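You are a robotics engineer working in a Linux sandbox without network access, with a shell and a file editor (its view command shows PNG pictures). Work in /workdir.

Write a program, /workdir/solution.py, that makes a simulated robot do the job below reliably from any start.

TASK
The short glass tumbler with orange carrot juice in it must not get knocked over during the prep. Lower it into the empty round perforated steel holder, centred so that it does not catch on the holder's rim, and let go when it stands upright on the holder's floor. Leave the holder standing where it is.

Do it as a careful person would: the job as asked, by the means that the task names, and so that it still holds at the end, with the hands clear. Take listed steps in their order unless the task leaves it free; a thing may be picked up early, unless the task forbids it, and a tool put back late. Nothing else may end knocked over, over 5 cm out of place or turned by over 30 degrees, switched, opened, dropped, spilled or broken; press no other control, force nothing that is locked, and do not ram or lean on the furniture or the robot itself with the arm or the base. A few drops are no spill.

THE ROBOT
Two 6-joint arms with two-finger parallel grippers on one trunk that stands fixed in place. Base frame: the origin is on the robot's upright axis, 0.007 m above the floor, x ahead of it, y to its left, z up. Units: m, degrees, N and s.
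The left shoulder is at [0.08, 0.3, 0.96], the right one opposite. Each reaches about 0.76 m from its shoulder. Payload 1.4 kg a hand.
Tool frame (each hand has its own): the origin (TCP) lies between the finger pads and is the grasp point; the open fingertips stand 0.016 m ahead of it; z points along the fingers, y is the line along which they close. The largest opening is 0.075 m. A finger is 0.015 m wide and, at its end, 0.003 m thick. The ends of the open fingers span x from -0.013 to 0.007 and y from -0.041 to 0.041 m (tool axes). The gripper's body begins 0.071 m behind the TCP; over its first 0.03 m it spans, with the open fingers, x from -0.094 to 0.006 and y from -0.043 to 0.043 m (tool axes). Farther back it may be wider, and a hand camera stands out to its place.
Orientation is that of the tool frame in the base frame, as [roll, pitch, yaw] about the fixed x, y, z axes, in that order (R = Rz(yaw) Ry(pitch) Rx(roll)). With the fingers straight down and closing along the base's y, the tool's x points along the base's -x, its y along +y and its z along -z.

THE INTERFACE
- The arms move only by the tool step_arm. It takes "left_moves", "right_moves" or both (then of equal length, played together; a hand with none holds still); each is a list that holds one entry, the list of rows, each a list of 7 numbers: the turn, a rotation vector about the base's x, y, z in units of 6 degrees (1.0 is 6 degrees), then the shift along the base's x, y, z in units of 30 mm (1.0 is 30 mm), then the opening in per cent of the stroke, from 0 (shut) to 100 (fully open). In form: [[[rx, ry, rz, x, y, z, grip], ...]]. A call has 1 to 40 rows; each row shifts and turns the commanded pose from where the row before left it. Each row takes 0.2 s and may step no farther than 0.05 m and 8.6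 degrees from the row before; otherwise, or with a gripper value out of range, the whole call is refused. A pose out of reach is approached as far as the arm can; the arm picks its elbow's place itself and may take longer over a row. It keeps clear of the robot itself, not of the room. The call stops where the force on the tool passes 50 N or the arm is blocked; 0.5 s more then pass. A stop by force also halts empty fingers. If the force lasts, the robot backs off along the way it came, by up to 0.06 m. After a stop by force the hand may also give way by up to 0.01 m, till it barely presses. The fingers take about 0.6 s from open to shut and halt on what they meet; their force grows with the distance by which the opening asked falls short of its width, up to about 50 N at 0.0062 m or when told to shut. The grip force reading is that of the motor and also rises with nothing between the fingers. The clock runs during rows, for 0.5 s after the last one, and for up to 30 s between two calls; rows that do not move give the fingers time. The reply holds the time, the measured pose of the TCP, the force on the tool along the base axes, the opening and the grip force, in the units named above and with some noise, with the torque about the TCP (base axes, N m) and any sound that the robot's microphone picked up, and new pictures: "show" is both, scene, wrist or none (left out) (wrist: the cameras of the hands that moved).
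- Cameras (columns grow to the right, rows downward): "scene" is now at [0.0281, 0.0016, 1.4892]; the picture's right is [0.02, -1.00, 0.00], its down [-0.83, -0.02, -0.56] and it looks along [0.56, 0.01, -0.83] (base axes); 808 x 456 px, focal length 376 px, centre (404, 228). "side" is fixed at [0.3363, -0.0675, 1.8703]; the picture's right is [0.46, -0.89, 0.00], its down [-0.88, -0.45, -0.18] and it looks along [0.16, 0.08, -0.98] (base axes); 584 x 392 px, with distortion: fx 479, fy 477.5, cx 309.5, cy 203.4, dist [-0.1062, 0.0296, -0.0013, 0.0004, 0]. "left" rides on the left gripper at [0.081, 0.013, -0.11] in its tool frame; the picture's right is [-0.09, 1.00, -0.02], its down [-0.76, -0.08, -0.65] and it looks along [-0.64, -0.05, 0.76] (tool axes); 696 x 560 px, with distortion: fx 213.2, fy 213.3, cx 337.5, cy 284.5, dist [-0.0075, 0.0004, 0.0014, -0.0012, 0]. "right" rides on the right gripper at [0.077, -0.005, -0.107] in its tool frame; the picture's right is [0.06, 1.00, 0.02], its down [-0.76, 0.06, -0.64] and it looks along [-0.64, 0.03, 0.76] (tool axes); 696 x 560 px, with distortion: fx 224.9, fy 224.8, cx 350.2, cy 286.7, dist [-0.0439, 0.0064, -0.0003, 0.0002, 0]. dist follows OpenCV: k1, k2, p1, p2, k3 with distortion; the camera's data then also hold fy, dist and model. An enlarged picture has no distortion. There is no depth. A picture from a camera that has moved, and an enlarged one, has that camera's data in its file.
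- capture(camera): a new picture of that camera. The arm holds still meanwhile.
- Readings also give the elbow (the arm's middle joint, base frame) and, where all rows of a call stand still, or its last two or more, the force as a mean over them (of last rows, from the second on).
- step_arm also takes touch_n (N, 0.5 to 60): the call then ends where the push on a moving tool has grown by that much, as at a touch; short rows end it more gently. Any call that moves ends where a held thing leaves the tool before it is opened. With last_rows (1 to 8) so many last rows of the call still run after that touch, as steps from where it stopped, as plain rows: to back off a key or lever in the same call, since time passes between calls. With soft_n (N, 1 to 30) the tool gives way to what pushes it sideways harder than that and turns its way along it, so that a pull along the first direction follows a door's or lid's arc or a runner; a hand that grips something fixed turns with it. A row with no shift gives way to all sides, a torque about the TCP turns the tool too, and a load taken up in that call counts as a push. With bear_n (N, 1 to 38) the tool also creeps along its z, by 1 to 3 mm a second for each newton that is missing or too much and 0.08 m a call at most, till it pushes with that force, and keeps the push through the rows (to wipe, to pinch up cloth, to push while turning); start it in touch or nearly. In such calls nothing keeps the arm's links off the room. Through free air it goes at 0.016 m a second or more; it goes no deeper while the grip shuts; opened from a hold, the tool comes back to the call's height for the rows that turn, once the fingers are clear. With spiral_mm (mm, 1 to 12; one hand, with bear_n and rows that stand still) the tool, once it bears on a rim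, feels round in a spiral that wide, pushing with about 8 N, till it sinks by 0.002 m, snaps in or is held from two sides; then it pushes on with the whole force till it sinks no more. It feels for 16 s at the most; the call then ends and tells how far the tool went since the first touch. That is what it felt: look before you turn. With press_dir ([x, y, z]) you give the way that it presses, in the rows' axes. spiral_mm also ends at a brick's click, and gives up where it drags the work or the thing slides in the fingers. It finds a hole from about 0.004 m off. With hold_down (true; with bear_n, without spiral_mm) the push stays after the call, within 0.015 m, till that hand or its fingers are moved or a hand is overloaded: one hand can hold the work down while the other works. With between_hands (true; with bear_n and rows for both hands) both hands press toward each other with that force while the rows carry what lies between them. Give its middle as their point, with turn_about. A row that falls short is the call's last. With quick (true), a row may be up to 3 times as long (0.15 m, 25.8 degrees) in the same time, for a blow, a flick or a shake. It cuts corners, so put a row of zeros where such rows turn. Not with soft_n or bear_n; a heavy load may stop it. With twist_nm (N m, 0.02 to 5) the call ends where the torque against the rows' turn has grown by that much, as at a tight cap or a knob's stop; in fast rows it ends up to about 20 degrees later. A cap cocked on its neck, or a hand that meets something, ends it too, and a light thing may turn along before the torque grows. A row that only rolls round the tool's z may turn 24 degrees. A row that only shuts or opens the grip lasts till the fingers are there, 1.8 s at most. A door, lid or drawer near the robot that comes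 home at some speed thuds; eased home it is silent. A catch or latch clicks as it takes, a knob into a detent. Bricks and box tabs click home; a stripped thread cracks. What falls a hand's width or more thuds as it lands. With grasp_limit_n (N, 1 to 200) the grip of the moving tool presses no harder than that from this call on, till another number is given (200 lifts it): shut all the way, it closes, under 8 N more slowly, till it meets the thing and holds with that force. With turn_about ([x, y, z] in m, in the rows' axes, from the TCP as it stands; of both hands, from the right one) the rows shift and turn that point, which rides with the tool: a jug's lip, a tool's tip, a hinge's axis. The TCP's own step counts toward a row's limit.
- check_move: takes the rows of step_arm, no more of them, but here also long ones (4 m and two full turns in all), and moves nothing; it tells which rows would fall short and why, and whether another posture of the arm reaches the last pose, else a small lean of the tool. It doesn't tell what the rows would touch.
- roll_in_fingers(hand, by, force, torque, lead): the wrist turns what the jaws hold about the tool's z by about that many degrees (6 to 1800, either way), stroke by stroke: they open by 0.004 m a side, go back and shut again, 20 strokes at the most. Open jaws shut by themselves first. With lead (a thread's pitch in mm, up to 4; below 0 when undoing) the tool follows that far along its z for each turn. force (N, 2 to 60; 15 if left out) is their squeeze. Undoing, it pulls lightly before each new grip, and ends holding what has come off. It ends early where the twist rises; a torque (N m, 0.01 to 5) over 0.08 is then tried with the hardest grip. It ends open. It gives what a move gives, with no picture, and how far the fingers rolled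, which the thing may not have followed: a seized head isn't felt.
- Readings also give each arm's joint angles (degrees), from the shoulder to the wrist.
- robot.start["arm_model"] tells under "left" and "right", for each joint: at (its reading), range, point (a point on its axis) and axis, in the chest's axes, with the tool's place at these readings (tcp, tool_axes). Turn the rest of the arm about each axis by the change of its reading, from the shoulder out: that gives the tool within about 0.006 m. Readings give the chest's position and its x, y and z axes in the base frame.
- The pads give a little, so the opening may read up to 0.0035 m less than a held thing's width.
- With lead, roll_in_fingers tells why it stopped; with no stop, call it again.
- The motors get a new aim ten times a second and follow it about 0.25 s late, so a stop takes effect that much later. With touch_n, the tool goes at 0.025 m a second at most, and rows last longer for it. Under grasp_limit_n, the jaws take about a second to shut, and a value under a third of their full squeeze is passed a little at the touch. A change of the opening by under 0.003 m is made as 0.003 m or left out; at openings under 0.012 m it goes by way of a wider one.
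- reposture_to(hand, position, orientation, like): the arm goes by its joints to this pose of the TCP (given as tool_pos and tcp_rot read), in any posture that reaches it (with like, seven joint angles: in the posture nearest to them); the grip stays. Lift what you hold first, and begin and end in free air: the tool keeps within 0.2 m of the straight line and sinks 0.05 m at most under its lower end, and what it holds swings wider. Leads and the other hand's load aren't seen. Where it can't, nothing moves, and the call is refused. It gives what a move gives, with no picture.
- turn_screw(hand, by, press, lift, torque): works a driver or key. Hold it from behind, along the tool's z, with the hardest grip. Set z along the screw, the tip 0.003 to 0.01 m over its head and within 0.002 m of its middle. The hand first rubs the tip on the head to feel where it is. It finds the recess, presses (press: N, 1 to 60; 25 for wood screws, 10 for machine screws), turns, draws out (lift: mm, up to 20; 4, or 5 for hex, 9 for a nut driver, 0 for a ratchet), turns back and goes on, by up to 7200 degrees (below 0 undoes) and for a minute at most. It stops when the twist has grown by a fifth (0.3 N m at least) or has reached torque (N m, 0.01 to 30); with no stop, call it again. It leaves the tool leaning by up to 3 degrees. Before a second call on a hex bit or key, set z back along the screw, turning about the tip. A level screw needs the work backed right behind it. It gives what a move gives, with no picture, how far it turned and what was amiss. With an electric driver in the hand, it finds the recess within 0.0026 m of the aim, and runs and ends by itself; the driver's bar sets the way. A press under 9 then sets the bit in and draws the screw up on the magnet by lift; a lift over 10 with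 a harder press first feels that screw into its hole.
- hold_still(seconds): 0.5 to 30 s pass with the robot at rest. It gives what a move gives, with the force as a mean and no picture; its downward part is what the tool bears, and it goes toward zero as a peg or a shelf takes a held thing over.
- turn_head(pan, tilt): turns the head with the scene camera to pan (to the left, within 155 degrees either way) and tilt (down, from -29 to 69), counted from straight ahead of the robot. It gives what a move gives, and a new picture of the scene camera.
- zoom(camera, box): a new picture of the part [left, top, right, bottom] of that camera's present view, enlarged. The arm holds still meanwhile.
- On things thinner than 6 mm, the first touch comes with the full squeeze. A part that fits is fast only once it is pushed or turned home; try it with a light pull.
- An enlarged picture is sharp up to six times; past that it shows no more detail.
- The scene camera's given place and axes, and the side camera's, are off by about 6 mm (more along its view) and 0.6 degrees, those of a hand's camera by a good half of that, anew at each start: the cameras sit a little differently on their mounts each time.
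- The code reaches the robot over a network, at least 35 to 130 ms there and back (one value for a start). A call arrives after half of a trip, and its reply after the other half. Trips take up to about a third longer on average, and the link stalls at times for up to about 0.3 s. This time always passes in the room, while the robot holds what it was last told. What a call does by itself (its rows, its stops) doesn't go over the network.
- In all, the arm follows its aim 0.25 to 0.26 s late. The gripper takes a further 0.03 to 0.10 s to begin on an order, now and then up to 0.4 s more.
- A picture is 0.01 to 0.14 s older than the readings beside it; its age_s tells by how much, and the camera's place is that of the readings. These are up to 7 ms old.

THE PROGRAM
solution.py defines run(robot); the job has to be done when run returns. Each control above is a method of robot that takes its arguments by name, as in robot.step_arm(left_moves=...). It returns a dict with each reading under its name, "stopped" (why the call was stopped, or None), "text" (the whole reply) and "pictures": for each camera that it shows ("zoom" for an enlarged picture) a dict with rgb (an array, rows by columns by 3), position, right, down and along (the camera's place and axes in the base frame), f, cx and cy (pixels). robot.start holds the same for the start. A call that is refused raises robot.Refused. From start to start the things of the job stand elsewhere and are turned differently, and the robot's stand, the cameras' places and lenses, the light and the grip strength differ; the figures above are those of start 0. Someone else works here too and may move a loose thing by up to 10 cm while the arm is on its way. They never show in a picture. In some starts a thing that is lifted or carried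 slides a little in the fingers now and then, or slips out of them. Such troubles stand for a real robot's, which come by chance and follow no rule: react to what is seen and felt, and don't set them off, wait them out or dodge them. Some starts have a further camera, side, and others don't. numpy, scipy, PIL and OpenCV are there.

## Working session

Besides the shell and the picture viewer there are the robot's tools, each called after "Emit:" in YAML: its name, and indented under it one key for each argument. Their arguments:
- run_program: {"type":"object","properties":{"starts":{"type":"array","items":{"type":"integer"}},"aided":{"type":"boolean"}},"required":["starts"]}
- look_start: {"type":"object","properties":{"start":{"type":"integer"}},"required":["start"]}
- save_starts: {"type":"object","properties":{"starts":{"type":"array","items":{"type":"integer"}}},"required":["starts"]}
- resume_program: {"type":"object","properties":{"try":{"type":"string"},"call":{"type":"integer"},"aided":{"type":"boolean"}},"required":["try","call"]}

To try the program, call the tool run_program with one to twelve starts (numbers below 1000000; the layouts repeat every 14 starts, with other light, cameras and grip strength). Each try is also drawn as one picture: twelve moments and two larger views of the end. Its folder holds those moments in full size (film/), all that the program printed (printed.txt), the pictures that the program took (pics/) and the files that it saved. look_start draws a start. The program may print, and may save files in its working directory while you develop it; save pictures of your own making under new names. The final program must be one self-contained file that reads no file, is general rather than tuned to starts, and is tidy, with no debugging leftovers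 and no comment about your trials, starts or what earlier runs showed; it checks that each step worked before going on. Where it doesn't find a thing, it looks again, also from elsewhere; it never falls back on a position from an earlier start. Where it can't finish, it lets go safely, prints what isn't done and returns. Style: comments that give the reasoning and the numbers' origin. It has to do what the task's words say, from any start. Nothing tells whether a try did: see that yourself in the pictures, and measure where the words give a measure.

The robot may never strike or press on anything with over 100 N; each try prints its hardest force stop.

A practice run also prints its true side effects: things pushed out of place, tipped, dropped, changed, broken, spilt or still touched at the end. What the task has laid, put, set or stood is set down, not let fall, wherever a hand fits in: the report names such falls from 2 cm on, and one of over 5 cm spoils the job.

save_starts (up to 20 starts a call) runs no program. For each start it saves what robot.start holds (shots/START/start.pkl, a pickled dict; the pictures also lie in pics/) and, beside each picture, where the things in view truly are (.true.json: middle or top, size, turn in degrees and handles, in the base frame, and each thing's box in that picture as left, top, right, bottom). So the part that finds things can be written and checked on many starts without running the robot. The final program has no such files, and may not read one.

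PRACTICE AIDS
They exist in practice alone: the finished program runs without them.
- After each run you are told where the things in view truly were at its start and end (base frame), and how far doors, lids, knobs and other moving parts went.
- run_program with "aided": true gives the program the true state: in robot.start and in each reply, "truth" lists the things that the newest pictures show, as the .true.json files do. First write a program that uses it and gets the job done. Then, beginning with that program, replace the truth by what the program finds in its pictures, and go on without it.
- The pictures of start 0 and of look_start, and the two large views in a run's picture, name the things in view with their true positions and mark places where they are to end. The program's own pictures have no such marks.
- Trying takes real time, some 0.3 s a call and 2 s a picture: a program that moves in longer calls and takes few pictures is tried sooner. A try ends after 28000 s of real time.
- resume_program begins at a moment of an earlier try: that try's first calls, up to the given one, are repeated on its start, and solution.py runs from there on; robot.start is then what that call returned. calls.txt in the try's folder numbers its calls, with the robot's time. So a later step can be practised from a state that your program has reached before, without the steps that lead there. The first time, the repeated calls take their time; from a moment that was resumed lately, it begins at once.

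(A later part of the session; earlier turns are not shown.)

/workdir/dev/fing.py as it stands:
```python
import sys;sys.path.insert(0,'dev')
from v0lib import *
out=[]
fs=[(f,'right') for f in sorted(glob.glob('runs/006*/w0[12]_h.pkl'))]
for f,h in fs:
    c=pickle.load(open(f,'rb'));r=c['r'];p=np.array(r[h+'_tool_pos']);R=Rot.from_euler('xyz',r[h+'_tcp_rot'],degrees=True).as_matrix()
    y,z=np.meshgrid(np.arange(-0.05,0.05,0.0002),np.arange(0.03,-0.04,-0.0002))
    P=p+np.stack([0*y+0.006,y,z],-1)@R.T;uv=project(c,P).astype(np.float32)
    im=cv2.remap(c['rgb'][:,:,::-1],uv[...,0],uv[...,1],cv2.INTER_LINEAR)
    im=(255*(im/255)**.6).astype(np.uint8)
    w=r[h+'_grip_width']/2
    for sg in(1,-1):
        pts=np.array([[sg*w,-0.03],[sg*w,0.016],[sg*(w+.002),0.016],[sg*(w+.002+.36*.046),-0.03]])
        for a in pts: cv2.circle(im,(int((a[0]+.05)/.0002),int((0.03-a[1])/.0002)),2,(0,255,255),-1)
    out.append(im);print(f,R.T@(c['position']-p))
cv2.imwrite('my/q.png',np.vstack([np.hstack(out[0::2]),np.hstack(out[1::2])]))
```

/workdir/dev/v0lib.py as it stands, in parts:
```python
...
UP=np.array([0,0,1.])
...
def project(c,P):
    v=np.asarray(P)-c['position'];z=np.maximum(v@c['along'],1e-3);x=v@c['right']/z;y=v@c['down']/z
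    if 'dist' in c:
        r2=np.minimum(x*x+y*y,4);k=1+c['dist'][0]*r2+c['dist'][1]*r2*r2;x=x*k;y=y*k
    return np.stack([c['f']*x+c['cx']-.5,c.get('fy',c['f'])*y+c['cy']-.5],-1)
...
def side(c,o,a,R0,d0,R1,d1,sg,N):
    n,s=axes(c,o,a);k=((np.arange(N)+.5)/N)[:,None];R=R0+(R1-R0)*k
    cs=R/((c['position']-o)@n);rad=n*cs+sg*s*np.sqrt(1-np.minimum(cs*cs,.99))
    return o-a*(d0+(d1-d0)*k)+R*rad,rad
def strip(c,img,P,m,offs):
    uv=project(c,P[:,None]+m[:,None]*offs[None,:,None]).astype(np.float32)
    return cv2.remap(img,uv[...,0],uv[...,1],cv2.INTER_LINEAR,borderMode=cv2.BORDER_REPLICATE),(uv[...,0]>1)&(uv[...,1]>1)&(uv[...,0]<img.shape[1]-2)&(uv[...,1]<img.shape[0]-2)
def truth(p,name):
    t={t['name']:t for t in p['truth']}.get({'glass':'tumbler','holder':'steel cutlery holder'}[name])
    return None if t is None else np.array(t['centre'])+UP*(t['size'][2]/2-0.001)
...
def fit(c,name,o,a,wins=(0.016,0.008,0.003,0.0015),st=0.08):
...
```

View /workdir/my/m0.png

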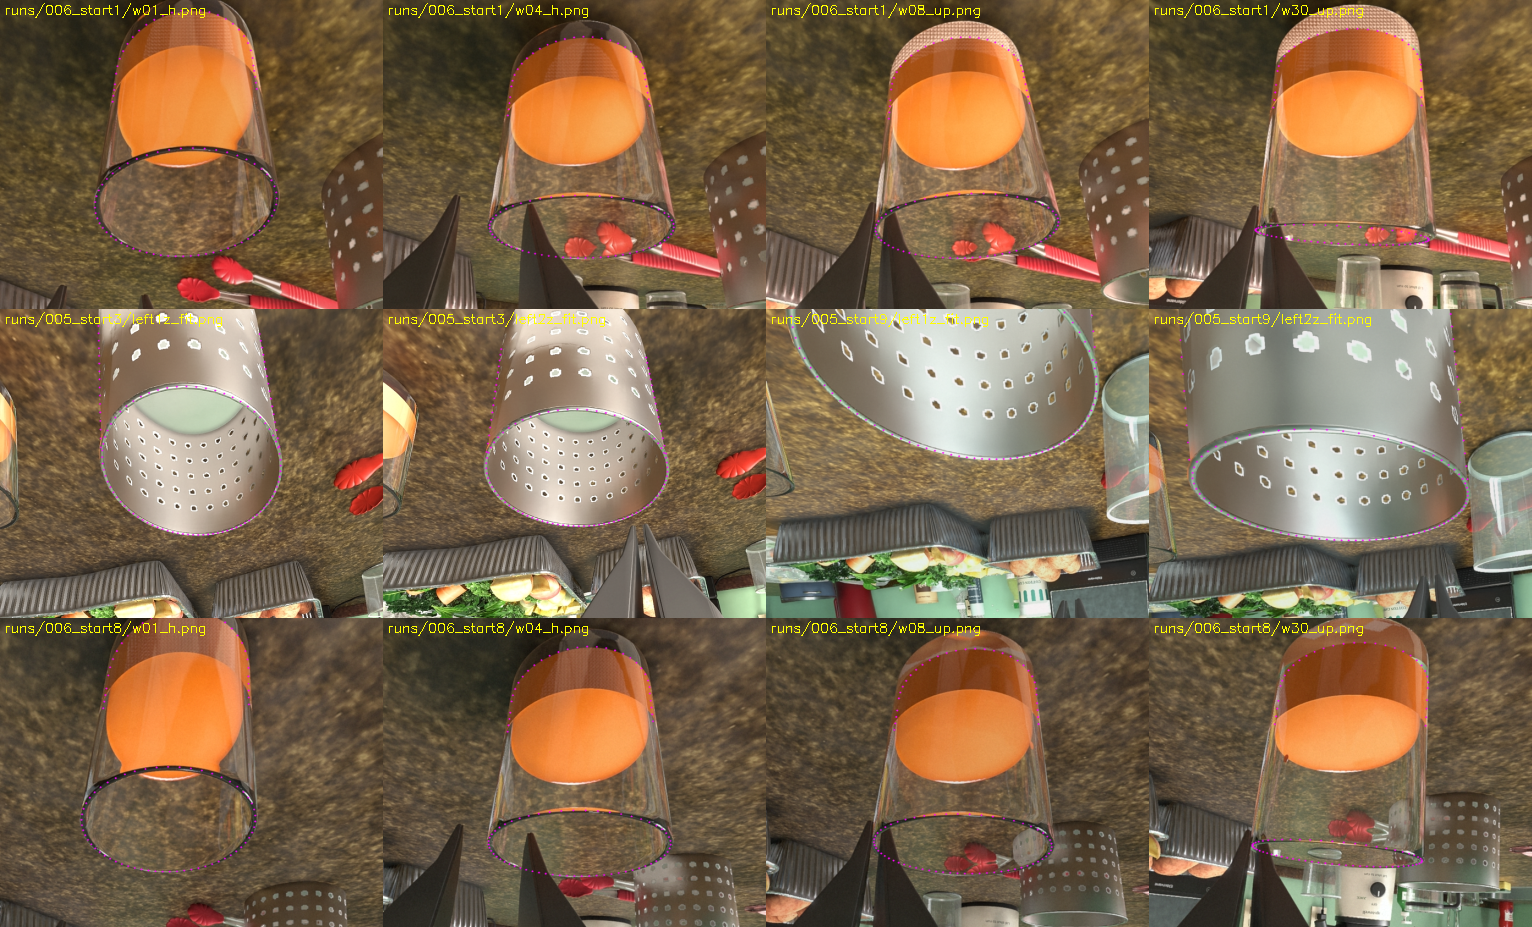

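Emit:
save_starts:
  starts: [1400,1406,1409,1410,1402,1407,2800,2806,2809,2810,2802,2807,2801,2803,2804,2805,2808,2811,2812,2813]

```text
shots/1400: start.pkl, pics/000_scene.true.json, pics/000_right.true.json, pics/000_left.true.json, pics/000_side.true.json
shots/1406: start.pkl, pics/000_scene.true.json, pics/000_right.true.json, pics/000_left.true.json, pics/000_side.true.json
shots/1409: start.pkl, pics/000_scene.true.json, pics/000_right.true.json, pics/000_left.true.json, pics/000_side.true.json
shots/1410: start.pkl, pics/000_scene.true.json, pics/000_right.true.json, pics/000_left.true.json, pics/000_side.true.json
shots/1402: start.pkl, pics/000_scene.true.json, pics/000_right.true.json, pics/000_left.true.json, pics/000_side.true.json
shots/1407: start.pkl, pics/000_scene.true.json, pics/000_right.true.json, pics/000_left.true.json, pics/000_side.true.json
shots/2800: start.pkl, pics/000_scene.true.json, pics/000_right.true.json, pics/000_left.true.json, pics/000_side.true.json
shots/2806: start.pkl, pics/000_scene.true.json, pics/000_right.true.json, pics/000_left.true.json, pics/000_side.true.json
shots/2809: start.pkl, pics/000_scene.true.json, pics/000_right.true.json, pics/000_left.true.json, pics/000_side.true.json
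shots/2810: start.pkl, pics/000_scene.true.json, pics/000_right.true.json, pics/000_left.true.json, pics/000_side.true.json
shots/2802: start.pkl, pics/000_scene.true.json, pics/000_right.true.json, pics/000_left.true.json, pics/000_side.true.json
shots/2807: start.pkl, pics/000_scene.true.json, pics/000_right.true.json, pics/000_left.true.json, pics/000_side.true.json
shots/2801: start.pkl, pics/000_scene.true.json, pics/000_right.true.json, pics/000_left.true.json, pics/000_side.true.json
shots/2803: start.pkl, pics/000_scene.true.json, pics/000_right.true.json, pics/000_left.true.json, pics/000_side.true.json
shots/2804: start.pkl, pics/000_scene.true.json, pics/000_right.true.json, pics/000_left.true.json, pics/000_side.true.json
shots/2805: start.pkl, pics/000_scene.true.json, pics/000_right.true.json, pics/000_left.true.json, pics/000_side.true.json
shots/2808: start.pkl, pics/000_scene.true.json, pics/000_right.true.json, pics/000_left.true.json, pics/000_side.true.json
shots/2811: start.pkl, pics/000_scene.true.json, pics/000_right.true.json, pics/000_left.true.json, pics/000_side.true.json
shots/2812: start.pkl, pics/000_scene.true.json, pics/000_right.true.json, pics/000_left.true.json, pics/000_side.true.json
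shots/2813: start.pkl, pics/000_scene.true.json, pics/000_right.true.json, pics/000_left.true.json, pics/000_side.true.json
```

```bash
cd /workdir && cat shots/0/pics/*scene*.true.json | head -c 1500
```

```text
{"time_s": 0.0, "things": [{"name": "tumbler", "centre": [0.546, -0.18, 0.949], "size": [0.08, 0.078, 0.092], "yaw": -161.0, "tilt": 0, "foot_top_z": [0.903, 0.995], "box": [480, 130, 528, 190]}, {"name": "cutlery holder", "top": [0.595, 0.172, 0.906], "size": [0.07, 0.07], "yaw": -146.0}, {"name": "steel cutlery holder", "centre": [0.595, 0.172, 0.956], "size": [0.11, 0.11, 0.106], "yaw": -146.0, "tilt": 0, "foot_top_z": [0.903, 1.009], "box": [293, 100, 357, 177]}, {"name": "tea towel", "centre": [0.551, 0.541, 0.906], "corners": [[0.663, 0.375, 0.904], [0.674, 0.702, 0.904], [0.446, 0.709, 0.905], [0.432, 0.378, 0.904]], "top_z": 0.92, "own_corners": [[0.432, 0.378, 0.904], [0.436, 0.38, 0.906], [0.435, 0.386, 0.907], [0.436, 0.391, 0.909]], "lies_open": 0.26, "box": [52, 127, 245, 218]}, {"name": "second prep counter cupboard door", "centre": [0.411, -0.358, 0.509], "handles": [[0.37, -0.197, 0.749]], "moves": "turns", "axis": [0.0, 0.0, 1.0], "pivot": [0.396, -0.554, 0.507], "now": 0.0, "shut_open": [0.0, 94.0], "box": [453, 258, 675, 353]}, {"name": "spinach leaf", "centre": [0.69, -0.444, 0.981], "size": [0.042, 0.017, 0.007], "yaw": -127.0, "tilt": 13, "foot_top_z": [0.973, 0.99], "box": [611, 100, 631, 106]}, {"name": "carrot chunk", "centre": [0.699, -0.447, 0.968], "size": [0.059, 0.026, 0.025], "yaw": -112.0, "tilt": 16, "foot_top_z": [0.947, 0.989], "box": [607, 99, 635, 107]}, {"name": "spinach leaf", "centre": [0.673, -0.497, 0.985], "size": [0.053, 0.029, 0.01
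```

```bash
cd /workdir && cat > dev/maps.py <<'E'
import json,glob,numpy as np,cv2,os
ims=[]
starts=sorted([int(s) for s in os.listdir('shots')],key=lambda s:(s%14,s))
for s in starts:
    th={}
    for f in glob.glob(f'shots/{s}/pics/*.true.json'):
        for t in json.load(open(f))['things']:
            if 'centre' in t and 'size' in t and 'foot_top_z' in t: th[(t['name'],tuple(t['centre']))]=t
    im=np.full((230,300,3),255,np.uint8);px=lambda p:(int((0.5-p[1])*300),int((0.8-p[0])*300))
    T=[t for t in th.values() if t['name']=='tumbler'][0];H=[t for t in th.values() if t['name']=='steel cutlery holder'][0]
    near=[]
    for t in th.values():
        c=t['centre'];h=t['foot_top_z'][1]-T['foot_top_z'][0]
        if c[2]<0.89 or t['size'][0]>0.6:continue
        col=(0,128,255) if t is T else (255,0,0) if t is H else (0,0,255) if h>0.11 else (0,150,0)
        a=np.radians(t['yaw']);R=np.array([[np.cos(a),-np.sin(a)],[np.sin(a),np.cos(a)]])
        pts=np.array([px(np.array(c[:2])+R@(np.array(t['size'][:2])/2*k)) for k in([1,1],[1,-1],[-1,-1],[-1,1])])
        cv2.polylines(im,[pts],True,col,1)
        d=min(np.hypot(c[0]-o['centre'][0],c[1]-o['centre'][1]) for o in(T,H))
        if t is not T and t is not H and d<0.24 and c[0]<0.66: near.append('%s(%.2f,%.2f,h%.2f,d%.2f)'%(t['name'],c[0],c[1],h,d))
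    for y in(.3,-.3): cv2.circle(im,px((0.06,y)),3,(0,0,0),-1)
    cv2.putText(im,str(s),(3,15),0,.5,(0,0,0));ims.append(im)
    print(s,T['centre'][:2],T['size'],H['centre'][:2],H['size'],T['foot_top_z'][0],*near)
while len(ims)%6: ims.append(ims[0]*0)
cv2.imwrite('my/m0.png',np.vstack([np.hstack(ims[i:i+6]) for i in range(0,len(ims),6)]))
E
python dev/maps.py
```

```text
0 [0.546, -0.18] [0.08, 0.078, 0.092] [0.595, 0.172] [0.11, 0.11, 0.106] 0.903
14 [0.546, -0.18] [0.08, 0.078, 0.092] [0.595, 0.172] [0.11, 0.11, 0.106] 0.903
1400 [0.546, -0.18] [0.08, 0.078, 0.092] [0.595, 0.172] [0.11, 0.11, 0.106] 0.903
2800 [0.546, -0.18] [0.08, 0.078, 0.092] [0.595, 0.172] [0.11, 0.11, 0.106] 0.903
1 [0.477, -0.093] [0.08, 0.078, 0.092] [0.459, 0.089] [0.11, 0.11, 0.106] 0.902 tongs(0.66,0.19,h0.03,d0.22)
15 [0.477, -0.093] [0.08, 0.078, 0.092] [0.459, 0.089] [0.11, 0.11, 0.106] 0.902 tongs(0.66,0.19,h0.03,d0.22)
2801 [0.477, -0.093] [0.08, 0.078, 0.092] [0.459, 0.089] [0.11, 0.11, 0.106] 0.902 tongs(0.66,0.19,h0.03,d0.22)
2 [0.625, -0.076] [0.08, 0.078, 0.092] [0.467, 0.044] [0.11, 0.11, 0.106] 0.92 water bottle(0.50,0.24,h0.17,d0.19) white bottle cap(0.50,0.24,h0.18,d0.19) deli tub lid(0.53,-0.27,h0.10,d0.22) small deli tub(0.53,-0.27,h0.09,d0.22)
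16 [0.625, -0.076] [0.08, 0.078, 0.092] [0.467, 0.044] [0.11, 0.11, 0.106] 0.92 water bottle(0.50,0.24,h0.17,d0.19) white bottle cap(0.50,0.24,h0.18,d0.19) deli tub lid(0.53,-0.27,h0.10,d0.22) small deli tub(0.53,-0.27,h0.09,d0.22)
1402 [0.625, -0.076] [0.08, 0.078, 0.092] [0.467, 0.044] [0.11, 0.11, 0.106] 0.92 water bottle(0.50,0.24,h0.17,d0.19) white bottle cap(0.50,0.24,h0.18,d0.19) deli tub lid(0.53,-0.27,h0.10,d0.22) small deli tub(0.53,-0.27,h0.09,d0.22)
2802 [0.625, -0.076] [0.08, 0.078, 0.092] [0.467, 0.044] [0.11, 0.11, 0.106] 0.92 water bottle(0.50,0.24,h0.17,d0.19) white bottle cap(0.50,0.24,h0.18,d0.19) deli tub lid(0.53,-0.27,h0.10,d0.22) small deli tub(0.53,-0.27,h0.09,d0.22)
3 [0.448, -0.003] [0.08, 0.078, 0.092] [0.513, 0.154] [0.11, 0.11, 0.106] 0.919 cooking spray can(0.50,0.36,h0.20,d0.20) grey spray cap(0.50,0.36,h0.21,d0.20)
17 [0.448, -0.003] [0.08, 0.078, 0.092] [0.513, 0.154] [0.11, 0.11, 0.106] 0.919 cooking spray can(0.50,0.36,h0.20,d0.20) grey spray cap(0.50,0.36,h0.21,d0.20)
2803 [0.448, -0.003] [0.08, 0.078, 0.092] [0.513, 0.154] [0.11, 0.11, 0.106] 0.919 cooking spray can(0.50,0.36,h0.20,d0.20) grey spray cap(0.50,0.36,h0.21,d0.20)
4 [0.542, -0.007] [0.08, 0.078, 0.092] [0.532, 0.165] [0.11, 0.11, 0.106] 0.914
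18 [0.542, -0.007] [0.08, 0.078, 0.092] [0.532, 0.165] [0.11, 0.11, 0.106] 0.914
2804 [0.542, -0.007] [0.08, 0.078, 0.092] [0.532, 0.165] [0.11, 0.11, 0.106] 0.914
5 [0.48, -0.061] [0.08, 0.078, 0.092] [0.499, 0.232] [0.11, 0.11, 0.106] 0.913
19 [0.48, -0.061] [0.08, 0.078, 0.092] [0.499, 0.232] [0.11, 0.11, 0.106] 0.913
2805 [0.48, -0.061] [0.08, 0.078, 0.092] [0.499, 0.232] [0.11, 0.11, 0.106] 0.913
6 [0.658, -0.226] [0.08, 0.078, 0.092] [0.613, 0.07] [0.11, 0.11, 0.106] 0.919
1406 [0.658, -0.226] [0.08, 0.078, 0.092] [0.613, 0.07] [0.11, 0.11, 0.106] 0.919
2806 [0.658, -0.226] [0.08, 0.078, 0.092] [0.613, 0.07] [0.11, 0.11, 0.106] 0.919
7 [0.642, -0.15] [0.08, 0.078, 0.092] [0.496, -0.08] [0.11, 0.11, 0.106] 0.905
1407 [0.642, -0.15] [0.08, 0.078, 0.092] [0.496, -0.08] [0.11, 0.11, 0.106] 0.905
2807 [0.642, -0.15] [0.08, 0.078, 0.092] [0.496, -0.08] [0.11, 0.11, 0.106] 0.905
8 [0.426, -0.08] [0.08, 0.078, 0.092] [0.545, 0.22] [0.11, 0.11, 0.106] 0.91 salt lid(0.47,0.38,h0.14,d0.18) salt canister(0.47,0.38,h0.13,d0.18)
2808 [0.426, -0.08] [0.08, 0.078, 0.092] [0.545, 0.22] [0.11, 0.11, 0.106] 0.91 salt lid(0.47,0.38,h0.14,d0.18) salt canister(0.47,0.38,h0.13,d0.18)
9 [0.628, -0.109] [0.08, 0.078, 0.092] [0.609, 0.107] [0.11, 0.11, 0.106] 0.909
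1409 [0.628, -0.109] [0.08, 0.078, 0.092] [0.609, 0.107] [0.11, 0.11, 0.106] 0.909
2809 [0.628, -0.109] [0.08, 0.078, 0.092] [0.609, 0.107] [0.11, 0.11, 0.106] 0.909
10 [0.611, -0.196] [0.08, 0.078, 0.092] [0.615, 0.128] [0.11, 0.11, 0.106] 0.904 pitcher lid(0.57,-0.43,h0.29,d0.24)
1410 [0.611, -0.196] [0.08, 0.078, 0.092] [0.615, 0.128] [0.11, 0.11, 0.106] 0.904 pitcher lid(0.57,-0.43,h0.29,d0.24)
2810 [0.611, -0.196] [0.08, 0.078, 0.092] [0.615, 0.128] [0.11, 0.11, 0.106] 0.904 pitcher lid(0.57,-0.43,h0.29,d0.24)
11 [0.468, -0.1] [0.08, 0.078, 0.092] [0.452, 0.144] [0.11, 0.11, 0.106] 0.912 deli tub lid(0.45,0.34,h0.10,d0.20) small deli tub(0.45,0.34,h0.09,d0.20) cotton candy(0.57,-0.27,h0.18,d0.19)
2811 [0.468, -0.1] [0.08, 0.078, 0.092] [0.452, 0.144] [0.11, 0.11, 0.106] 0.912 deli tub lid(0.45,0.34,h0.10,d0.20) small deli tub(0.45,0.34,h0.09,d0.20) cotton candy(0.57,-0.27,h0.18,d0.19)
12 [0.568, 0.004] [0.08, 0.078, 0.092] [0.566, 0.124] [0.11, 0.11, 0.106] 0.914 salt lid(0.50,0.33,h0.14,d0.22) salt canister(0.50,0.33,h0.13,d0.22)
2812 [0.568, 0.004] [0.08, 0.078, 0.092] [0.566, 0.124] [0.11, 0.11, 0.106] 0.914 salt lid(0.50,0.33,h0.14,d0.22) salt canister(0.50,0.33,h0.13,d0.22)
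13 [0.55, 0.018] [0.08, 0.078, 0.092] [0.507, 0.308] [0.11, 0.11, 0.106] 0.908
2813 [0.55, 0.018] [0.08, 0.078, 0.092] [0.507, 0.308] [0.11, 0.11, 0.106] 0.908
```

View /workdir/my/m0.png

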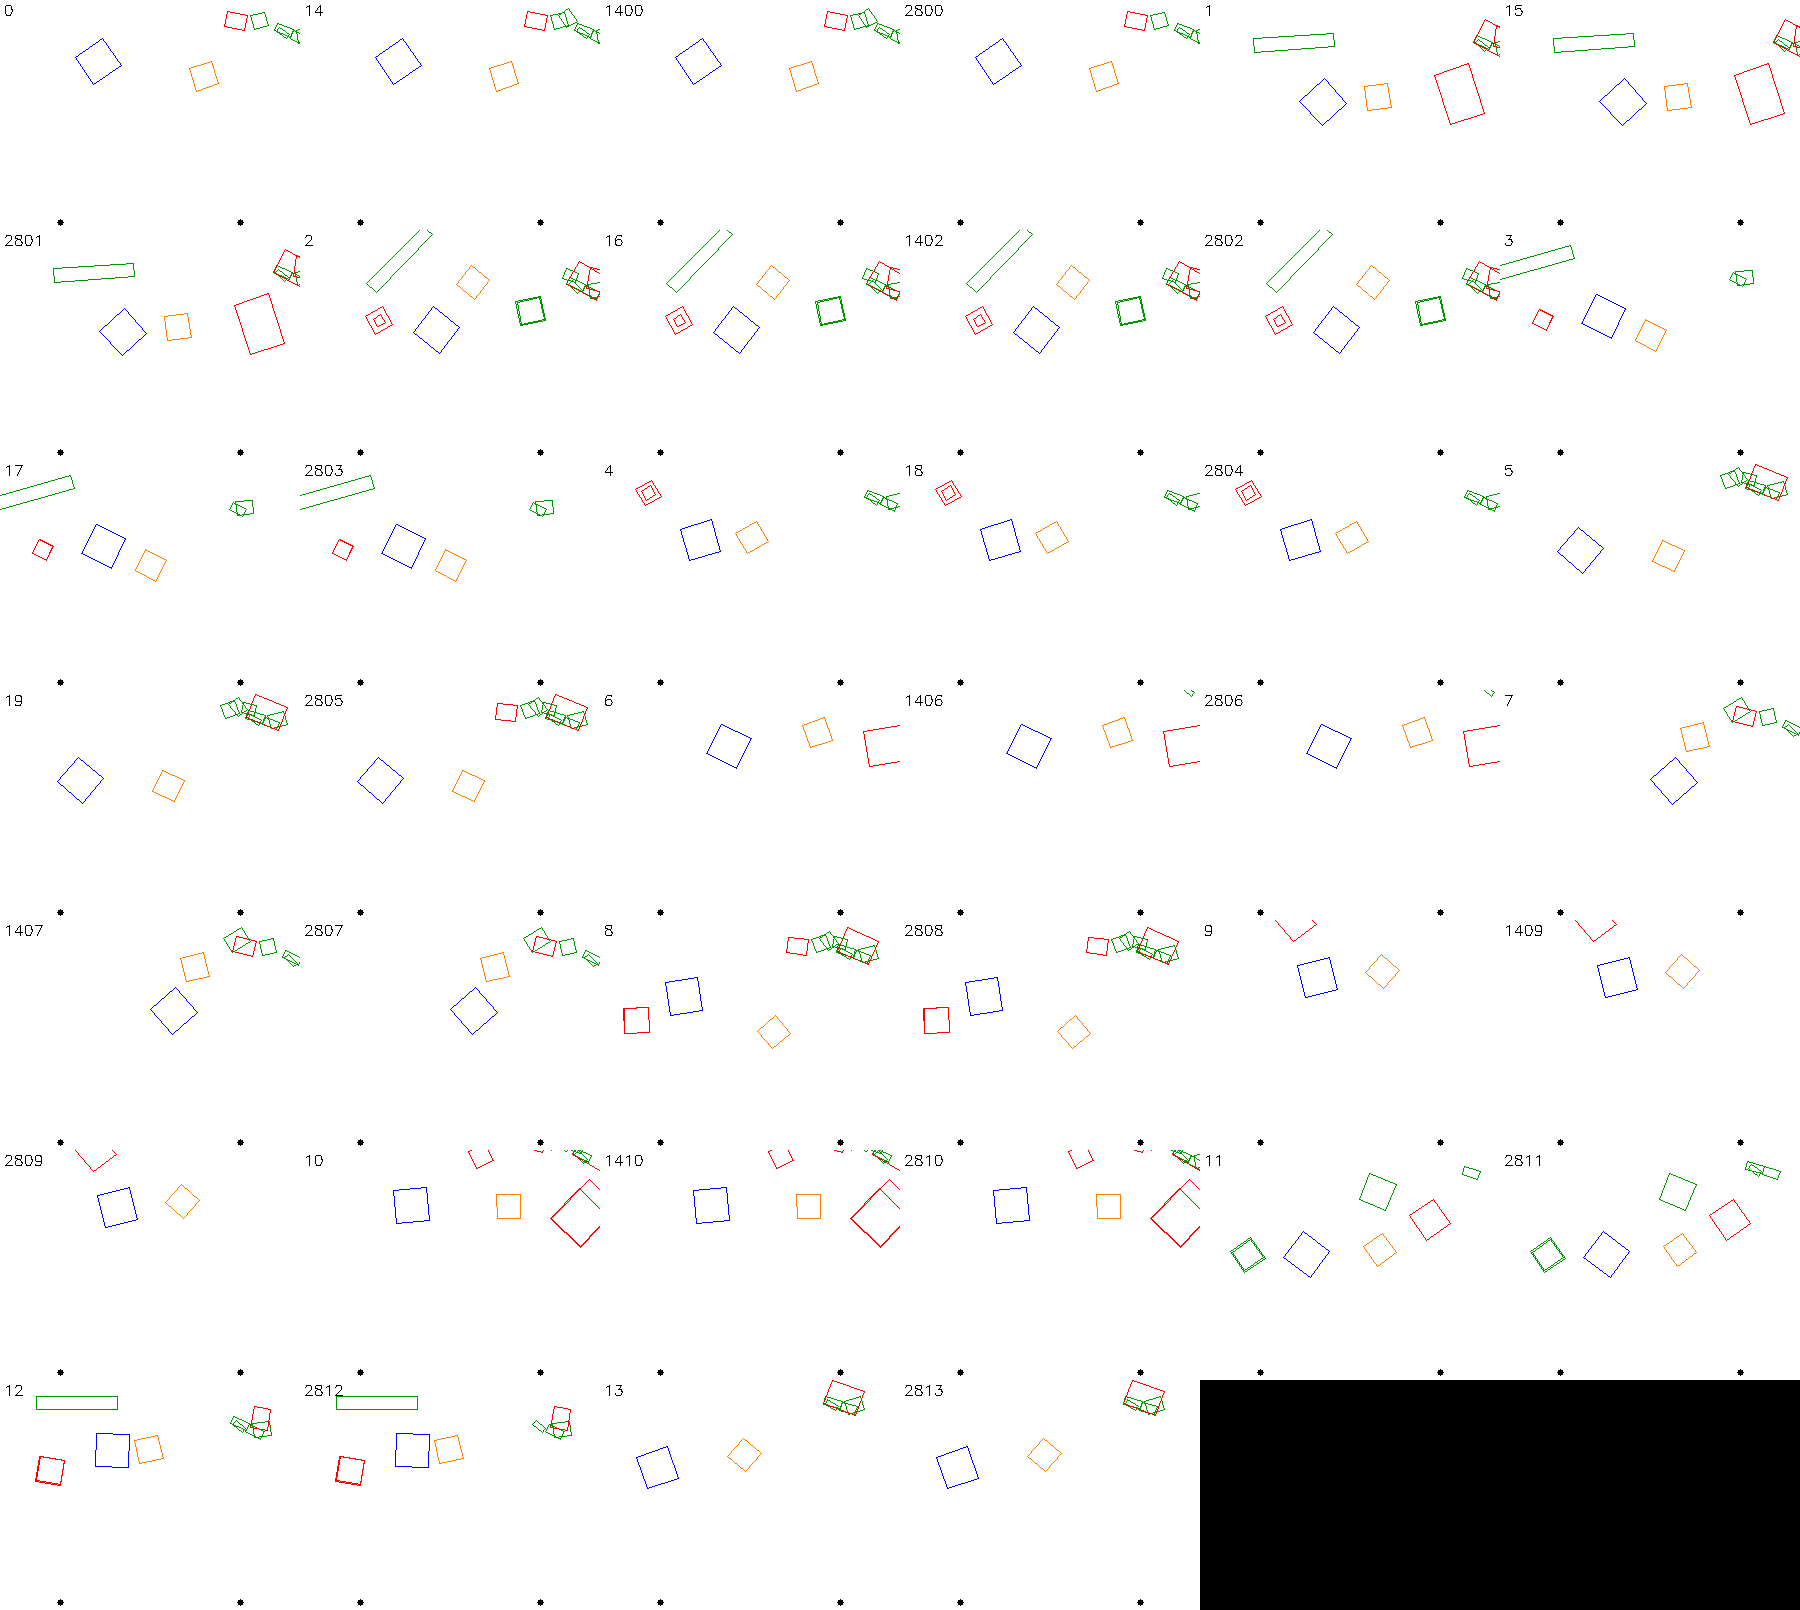

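```bash
cd /workdir && cat > dev/sil.py <<'E'
import sys;sys.path.insert(0,'dev')
from v0lib import *
rows=[]
fs=sorted(glob.glob('runs/006*/w0[14]_h.pkl'))+sorted(glob.glob('runs/005*/right1z.pkl'))[:3]+sorted(glob.glob('runs/005*/sT.pkl'))[:3]
F=pickle.load(open('my/fits.pkl','rb'));print(type(F),list(F)[:2] if isinstance(F,dict) else F[0])
for f in fs:
    c=pickle.load(open(f,'rb'))
    if 'fit' in c: _,o,a=c['fit']
    else: o,a,sc=fit(c,'glass',truth(c,'glass'),UP,(0.03,0.016,0.008,0.003,0.0015))
    ims=[]
    for sg in(1,-1):
        P,m=side(c,o,a,.037,-.005,.037,.1,sg,420)
        S,ok=strip(c,c['rgb'],P,m,np.arange(-30,31)*0.00025);S=S[:,:,::-1].copy()
        S=(255*(S/255)**.7).astype(np.uint8)
        for d in range(20,420,40):
            for k in(22,42): S[d:d+2,k]=(255,255,0)
        ims.append(S[:,::sg*-1])
    rows.append(np.hstack(ims+[np.zeros((420,6,3),np.uint8)]))
cv2.imwrite('my/q.png',cv2.resize(np.hstack(rows),None,fx=1.25,fy=1.25))
E
python dev/sil.py | cut -c1-300; sed -i "s#my/q.png#my/p.png#" dev/fing.py; python dev/fing.py >/dev/null
```

```text
<class 'dict'> ['runs/005_start0/sT.pkl', 'runs/005_start12/sT.pkl']
```

View /workdir/my/q.png

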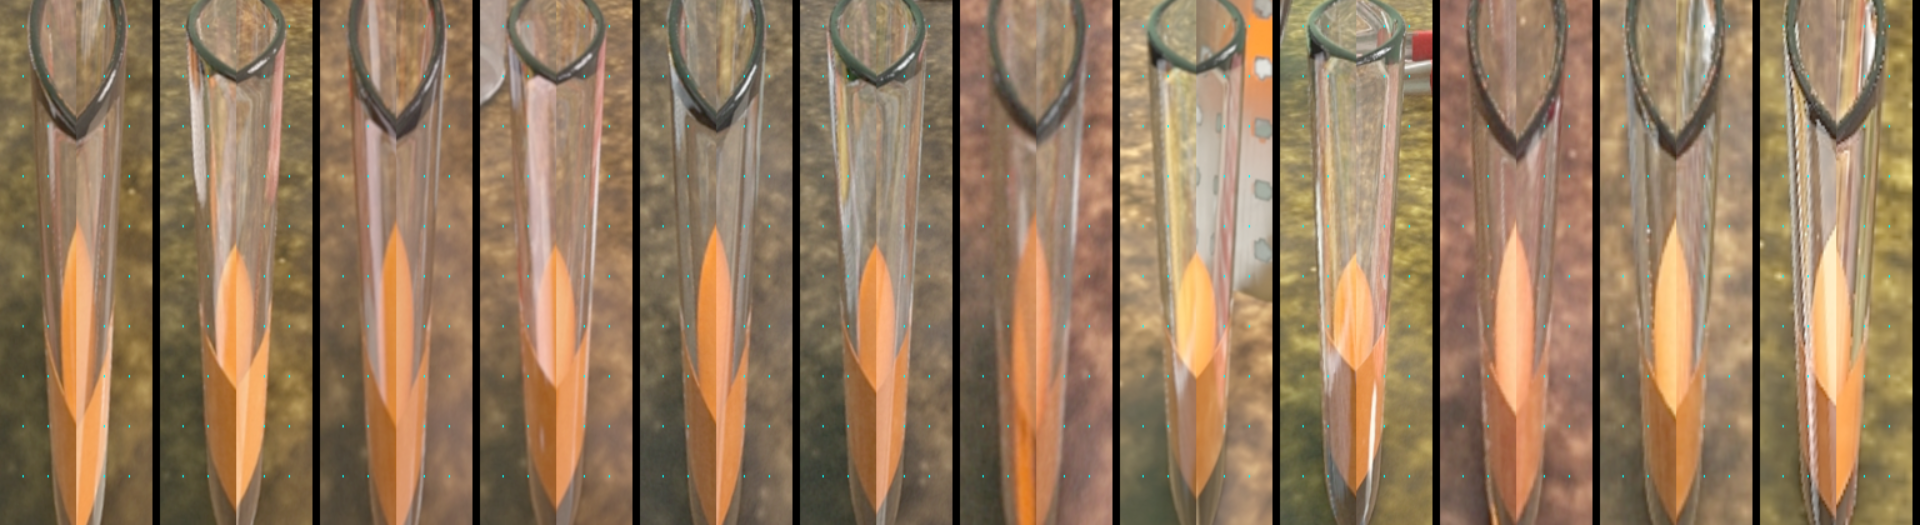

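```bash
cd /workdir && cat > dev/fing2.py <<'E'
import sys;sys.path.insert(0,'dev')
from v0lib import *
out=[]
for s,h in((0,'left'),(8,'right'),(3,'left'),(9,'right'),(1406,'left'),(2812,'right')):
    r=pickle.load(open(f'shots/{s}/start.pkl','rb'));c=r['pictures'][h];p=np.array(r[h+'_tool_pos']);R=Rot.from_euler('xyz',r[h+'_tcp_rot'],degrees=True).as_matrix()
    y,z=np.meshgrid(np.arange(-0.075,0.075,0.0003),np.arange(0.035,-0.055,-0.0003))
    P=p+np.stack([0*y+0.006,y,z],-1)@R.T;uv=project(c,P).astype(np.float32)
    im=cv2.remap(c['rgb'][:,:,::-1],uv[...,0],uv[...,1],cv2.INTER_LINEAR)
    im=(255*(im/255)**.6).astype(np.uint8)
    w=r[h+'_grip_width']/2
    for sg in(1,-1):
        pts=np.array([[sg*w,-0.03],[sg*w,0.016],[sg*(w+.002),0.016],[sg*(w+.005),-0.004],[sg*(w+.011),-0.024]])
        for a in pts: cv2.circle(im,(int((a[0]+.075)/.0003),int((0.035-a[1])/.0003)),2,(0,255,255),-1)
    out.append(im)
cv2.imwrite('my/p.png',np.vstack([np.hstack(out[0::2]),np.hstack(out[1::2])]))
E
python dev/fing2.py
```

```text
(no output)
```

View /workdir/my/p.png

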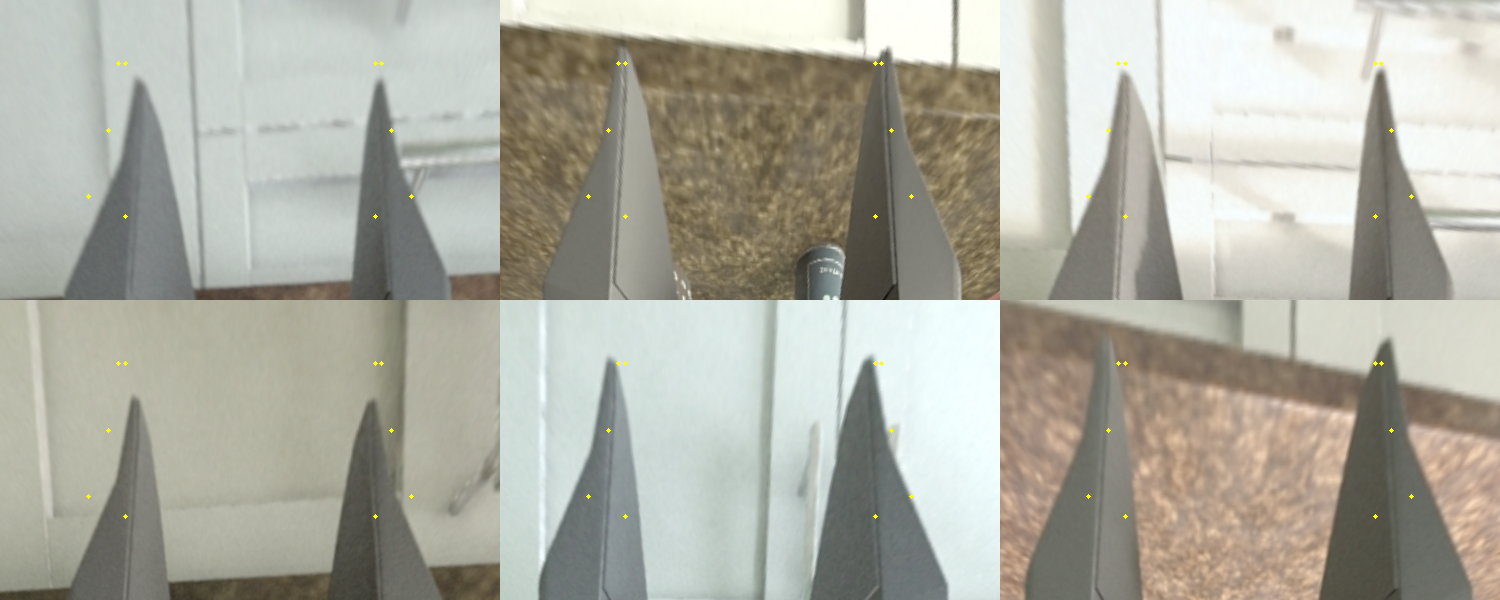

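```bash
mkdir -p /workdir/src && cd /workdir && cat > src/a_vision.py <<'E'
"""Lower the tumbler of carrot juice into the perforated steel holder.

The tumbler (0.08 m) is wider than the hand opens (0.075 m) and ends up below the holder's rim,
so it is pinched by its wall, one finger inside, just under its own rim.  The arm's readings are
off by millimetres and degrees, so every fine move is steered by outlines fitted to the pictures.
"""
from collections import namedtuple

import cv2
import numpy as np
from scipy import ndimage as ndi
from scipy.spatial.transform import Rotation as Rot

UP = np.array([0.0, 0.0, 1.0])

# Measures of the two things (m).  A thing's place is always the centre of its rim.
GLASS_R = 0.0385     # to the middle of the wall at the rim
GLASS_H = 0.091      # from the underside to the middle of the rounded rim
HOLDER_R = 0.054     # to the middle of the rim
HOLDER_H = 0.105
FLOOR = 0.003        # thickness of the holder's floor
WORKTOP = 0.91       # usual worktop height: the search begins there, the fits tell the real one


class Trouble(Exception):
    """A step did not work; the text says what was seen or felt."""


# ---------------------------------------------------------------- geometry

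def unit(v):
    return v / np.linalg.norm(v, axis=-1, keepdims=True)


def flat(v):
    return v * [1.0, 1.0, 0.0]


def turn(rotvec):
    return Rot.from_rotvec(rotvec).as_matrix()


def righting(axis):
    """The least rotation that stands this axis upright."""
    return Rot.align_vectors([UP], [axis])[0].as_matrix()


def project(cam, points):
    """Pixels of points; of the lens distortion only the radial part is large enough to matter."""
    v = points - cam["position"]
    depth = np.maximum(v @ cam["along"], 1e-3)
    x, y = v @ cam["right"] / depth, v @ cam["down"] / depth
    k1, k2 = cam.get("dist", (0, 0))[:2]
    r2 = np.minimum(x * x + y * y, 4)
    scale = cam["f"] * (1 + k1 * r2 + k2 * r2 * r2)
    return np.stack([scale * x + cam["cx"] - 0.5, scale * y + cam["cy"] - 0.5], -1)


def sample(cam, points):
    """The picture's colours at a 2-D array of points, and which of them lie in the picture."""
    uv = project(cam, points).astype(np.float32)
    colours = cv2.remap(cam["rgb"].astype(np.float32), uv, None, cv2.INTER_LINEAR,
                        borderMode=cv2.BORDER_REPLICATE)
    return colours, ((uv > 1) & (uv < np.array(cam["rgb"].shape[1::-1]) - 2)).all(-1)


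Tube = namedtuple("Tube", "top axis radius length")


def behind(eye, points, tube):
    """Which points are hidden from the eye by the wall of this tube."""
    start, ray = eye - tube.top, points - eye
    s = start - (start @ tube.axis) * tube.axis
    r = ray - np.outer(ray @ tube.axis, tube.axis)
    a, b = (r * r).sum(1), r @ s
    disc = b * b - a * (s @ s - tube.radius ** 2)
    k = (-b + np.sqrt(np.maximum(disc, 0)) * [[-1], [1]]) / a
    depth = -(start @ tube.axis + k * (ray @ tube.axis))
    return (disc > 0) & ((k > 0) & (k < 1) & (depth > 0) & (depth < tube.length)).any(0)


# ---------------------------------------------------------------- outlines
# An outline is a list of (points, outward normals, kind of edge), about one point a millimetre.

def facing(eye, top, axis):
    """Two directions across the axis: toward the eye, and sideways."""
    near = unit(eye - top - axis * ((eye - top) @ axis))
    return near, np.cross(axis, near)


def arc(eye, top, axis, radius, depth, half_angle, count):
    near, side = facing(eye, top, axis)
    angle = np.radians(half_angle) * ((np.arange(count)[:, None] + 0.5) * 2 / count - 1)
    out = near * np.cos(angle) + side * np.sin(angle)
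    points = top - axis * depth + radius * out
    return points, unit(np.cross(points - eye, np.cross(axis, out)))


def flanks(eye, top, axis, radii, depths, count):
    """The left and right silhouette of a cone between two depths under the rim."""
    near, side = facing(eye, top, axis)
    radius = np.tile(np.linspace(*radii, count), 2)[:, None]
    depth = np.tile(np.linspace(*depths, count), 2)[:, None]
    cos = np.minimum(radius / ((eye - top) @ near), 0.99)
    out = near * cos + side * np.sqrt(1 - cos ** 2) * np.repeat([1, -1], count)[:, None]
    return top - axis * depth + radius * out, out


def glass_outline(eye, top, axis):
    """The dark rim, the tapering clear wall, and the juice down to the 12 mm thick base."""
    return [(*arc(eye, top, axis, GLASS_R, 0, 180, 240), "glass rim"),
            (*flanks(eye, top, axis, (0.0391, 0.0361), (0.005, 0.054), 48), "plain"),
            (*flanks(eye, top, axis, (0.0356, 0.0347), (0.060, 0.076), 16), "juice"),
            (*arc(eye, top, axis, 0.0345, 0.079, 68, 84), "juice")]


def holder_outline(eye, top, axis):
    return [(*arc(eye, top, axis, HOLDER_R, 0, 180, 320), "steel rim"),
            (*flanks(eye, top, axis, (0.0545, 0.0545), (0.005, 0.1), 64), "plain")]


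# A finger as the hand camera sees it: thickness and width by the distance from its tip (m).
TIP = np.array([0.006, 0.0, 0.016])   # tool frame: the tips' corner on the camera's side
FINGER_ALONG = (0.0, 0.012, 0.025, 0.035, 0.060)
FINGER_THICK = (0.0015, 0.0036, 0.0055, 0.0100, 0.0215)
FINGER_WIDE = (0.002, 0.016, 0.030, 0.037, 0.050)


def finger_outline(eye, tcp, rot, opening):
    """Of each open finger, the near edge of its back and the far edge of its gripping face."""
    s = np.linspace(0.001, FINGER_ALONG[-1], 60)
    thick, wide = np.interp(s, FINGER_ALONG, FINGER_THICK), np.interp(s, FINGER_ALONG, FINGER_WIDE)
    parts = []
    for sign in (1, -1):
        for x, y in ((0 * s, thick), (-wide, 0 * s)):
            points = tcp + (TIP + np.c_[x, sign * (opening / 2 + y), -s]) @ rot.T
            normals = unit(np.cross(points - eye, np.gradient(points, axis=0)))
            parts.append((points, normals, "plain"))
    return parts


# ---------------------------------------------------------------- fitting

PITCH = 0.0002   # spacing of the samples across an edge (m)
PAD = 12         # samples beyond the window that the filters need
RUN = 4          # points averaged along an edge, against grain and the worktop's speckle

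Fit = namedtuple("Fit", "top axis score seen points normals")


def edge_strength(colours, kind):
    """How well (0 to 1) each place on strips across an outline looks like this kind of edge."""
    def slope(values, blur):
        return ndi.gaussian_filter1d(values, blur, axis=1, order=1)

    def squash(values, half):
        values = np.maximum(values, 0)
        return values / (values + half)

    if kind == "juice":   # orange falls off outward
        return squash(-slope(colours @ [1, -0.6, -0.4], 3), 3)
    # Logarithms make brightness and colour cast drop out of differences.
    log = np.log(colours + 12)
    tone = log @ np.array([[1 / 3, 2, 1.2], [1 / 3, -2, 0], [1 / 3, 0, -1.2]])
    if kind == "plain":
        return 0.7 * squash(np.linalg.norm(slope(tone, 2), axis=2), 0.03)
    # A rim is two edges 2 mm apart, with a darker (glass) or greyer (steel) band between them.
    edge = squash(np.linalg.norm(slope(tone, 1.5), axis=2), 0.03)
    band = ndi.gaussian_filter1d(log[..., 0] if kind == "glass rim" else 2 * tone[..., 1], 3, 1)
    dip = np.minimum(np.roll(band, 10, 1), np.roll(band, -10, 1)) - band
    return (np.sqrt(np.roll(edge, 5, 1) * np.roll(edge, -5, 1)) + squash(dip + 0.03, 0.15)) / 2


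def best_shift(strength, shifts):
    """The five pose changes, in units of their spread, that put an outline on the strongest edges.

    shifts tells by how many samples each change moves each strip.  There are false edges all
    about, so this is a random search that narrows on blurred strips, not a descent.
    """
    rng = np.random.default_rng(0)
    half = strength.shape[1] // 2
    tries, spread = rng.normal(size=(6000, 5)) * 0.8, 0.8
    for level in range(9):
        blur = 0.06 * half * spread
        soft = ndi.maximum_filter1d(strength, 1 + 2 * int(blur), axis=1)
        soft = ndi.gaussian_filter1d(soft, max(0.7, blur), axis=1)
        soft[:, [0, -1]] = 0.2   # outside the window: what bare worktop scores
        index = np.clip(np.rint(tries @ shifts.T).astype(int) + half, 0, 2 * half)
        score = soft[np.arange(len(soft)), index].mean(1) - 0.002 * (tries ** 2).sum(1)
        best = tries[np.argsort(-score)[:max(5, 80 >> level)]]
        spread *= 0.6
        near = best[rng.integers(len(best), size=2000)] + rng.normal(size=(2000, 5)) * spread * 0.35
        tries = np.vstack([best, near])
    return best.mean(0), score.max()


def fit(cam, outline, top, axis, window, tilt=0.08, screens=()):
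    """Fit an outline within about window (m) and tilt (rad) of a guess; screens are Tubes."""
    eye = cam["position"]
    while True:
        half = int(window / PITCH)
        offsets = np.arange(-half - PAD, half + PAD + 1)[:, None] * PITCH
        parts = outline(eye, top, axis)
        strength, shown = [], []
        for points, normals, kind in parts:
            colours, inside = sample(cam, points[:, None] + normals[:, None] * offsets)
            colours = colours.reshape(-1, RUN, len(offsets), 3).mean(1)
            strength.append(edge_strength(colours, kind)[:, PAD:-PAD])
            shown.append(inside[:, half + PAD].reshape(-1, RUN).all(1))
        points, normals = (np.vstack([part[i] for part in parts]).reshape(-1, RUN, 3).mean(1)
                           for i in (0, 1))
        shown = np.concatenate(shown)
        for tube in screens:
            shown &= ~behind(eye, points, tube)
        points, normals = points[shown], normals[shown]
        if shown.mean() < 0.15:
            return Fit(top, axis, 0.0, shown.mean(), points, normals)
        across = np.array(facing(eye, top, axis))
        spread = 0.6 * np.array([window] * 3 + [min(tilt, window / 0.08)] * 2)
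        shifts = np.c_[normals, np.cross(points - top, normals) @ across.T] * spread / PITCH
        change, score = best_shift(np.vstack(strength)[shown], shifts)
        change *= spread
        top, axis = top + change[:3], turn(change[3:] @ across) @ axis
        if window < 0.002:
            return Fit(top, axis, score, shown.mean(), points, normals)
        window = max(0.45 * window, 0.0015)
E
cat > dev/t_fing.py <<'E'
import pickle,os,sys,time
exec(open('src/a_vision.py').read())
np.set_printoptions(suppress=True,precision=1,linewidth=200)
D=[]
for s in sorted(map(int,os.listdir('shots'))):
    r=pickle.load(open(f'shots/{s}/start.pkl','rb'))
    for h in('left','right'):
        D.append((s,h,r['pictures'][h],np.array(r[h+'_tool_pos']),Rot.from_euler('xyz',r[h+'_tcp_rot'],degrees=True).as_matrix(),r[h+'_grip_width']))
res=[];prof=[];ims=[]
for s,h,c,p,R,w in D:
    ol=lambda e,t,a:finger_outline(e,t,R,w)
    f=fit(c,ol,p,R[:,2],0.016,0)
    res.append([*(R.T@(f.top-p)*1e3),f.score*100])
    offs=np.arange(-25,26)[:,None]*PITCH;pr=[]
    im=c['rgb'][:,:,::-1].copy()
    for i,(P,m,k) in enumerate(ol(c['position'],f.top,0)):
        y=R[:,1]*(1 if i<2 else -1)
        pr.append(edge_strength(sample(c,P[:,None]+y*offs)[0],k))
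        for u,v in project(c,P[::4]): cv2.circle(im,(int(u*16),int(v*16)),10,(255,0,255),-1,cv2.LINE_AA,4)
    prof.append(pr)
    u,v=project(c,p).astype(int);k=int(c['f']*.6);im=cv2.copyMakeBorder(im,200,200,200,200,0)
    ims.append(cv2.resize(im[200+v-k//4:200+v+3*k//4,200+u-k:200+u+k],(240,120),interpolation=cv2.INTER_AREA))
res=np.array(res);print('mean',res.mean(0),'sd',res.std(0),'min',res.min(0),'max',res.max(0))
prof=np.array(prof).mean(0)
print('thick res',((prof[0]+prof[2]).argmax(1)[::3]-25)*.2);print('inner res',((prof[1]+prof[3]).argmax(1)[::3]-25)*.2)
cv2.imwrite('my/p.png',np.vstack([np.hstack(ims[i:i+8]) for i in range(0,80,8)]))
E
time python dev/t_fing.py
```

```text
mean [ 0.2 -0.1  1.1 47.5] sd [3.5 2.2 3.3 2.3] min [-7.  -5.8 -6.2 41.3] max [ 8.2  5.2  7.7 51.7]
thick res [ 1.2  0.6  0.6  0.6  0.8  0.8  0.8  1.   1.   0.4  0.  -0.2 -0.2 -0.4 -0.4 -0.6 -0.8 -0.8 -1.  -1. ]
inner res [ 0.4 -0.6 -1.  -0.8 -0.6 -0.6 -0.4  0.   0.2  0.2  0.4  0.4  0.4  0.2  0.2  0.   0.   0.  -0.4 -0.4]
real	0m5.319s
user	0m10.157s
sys	0m0.200s
```

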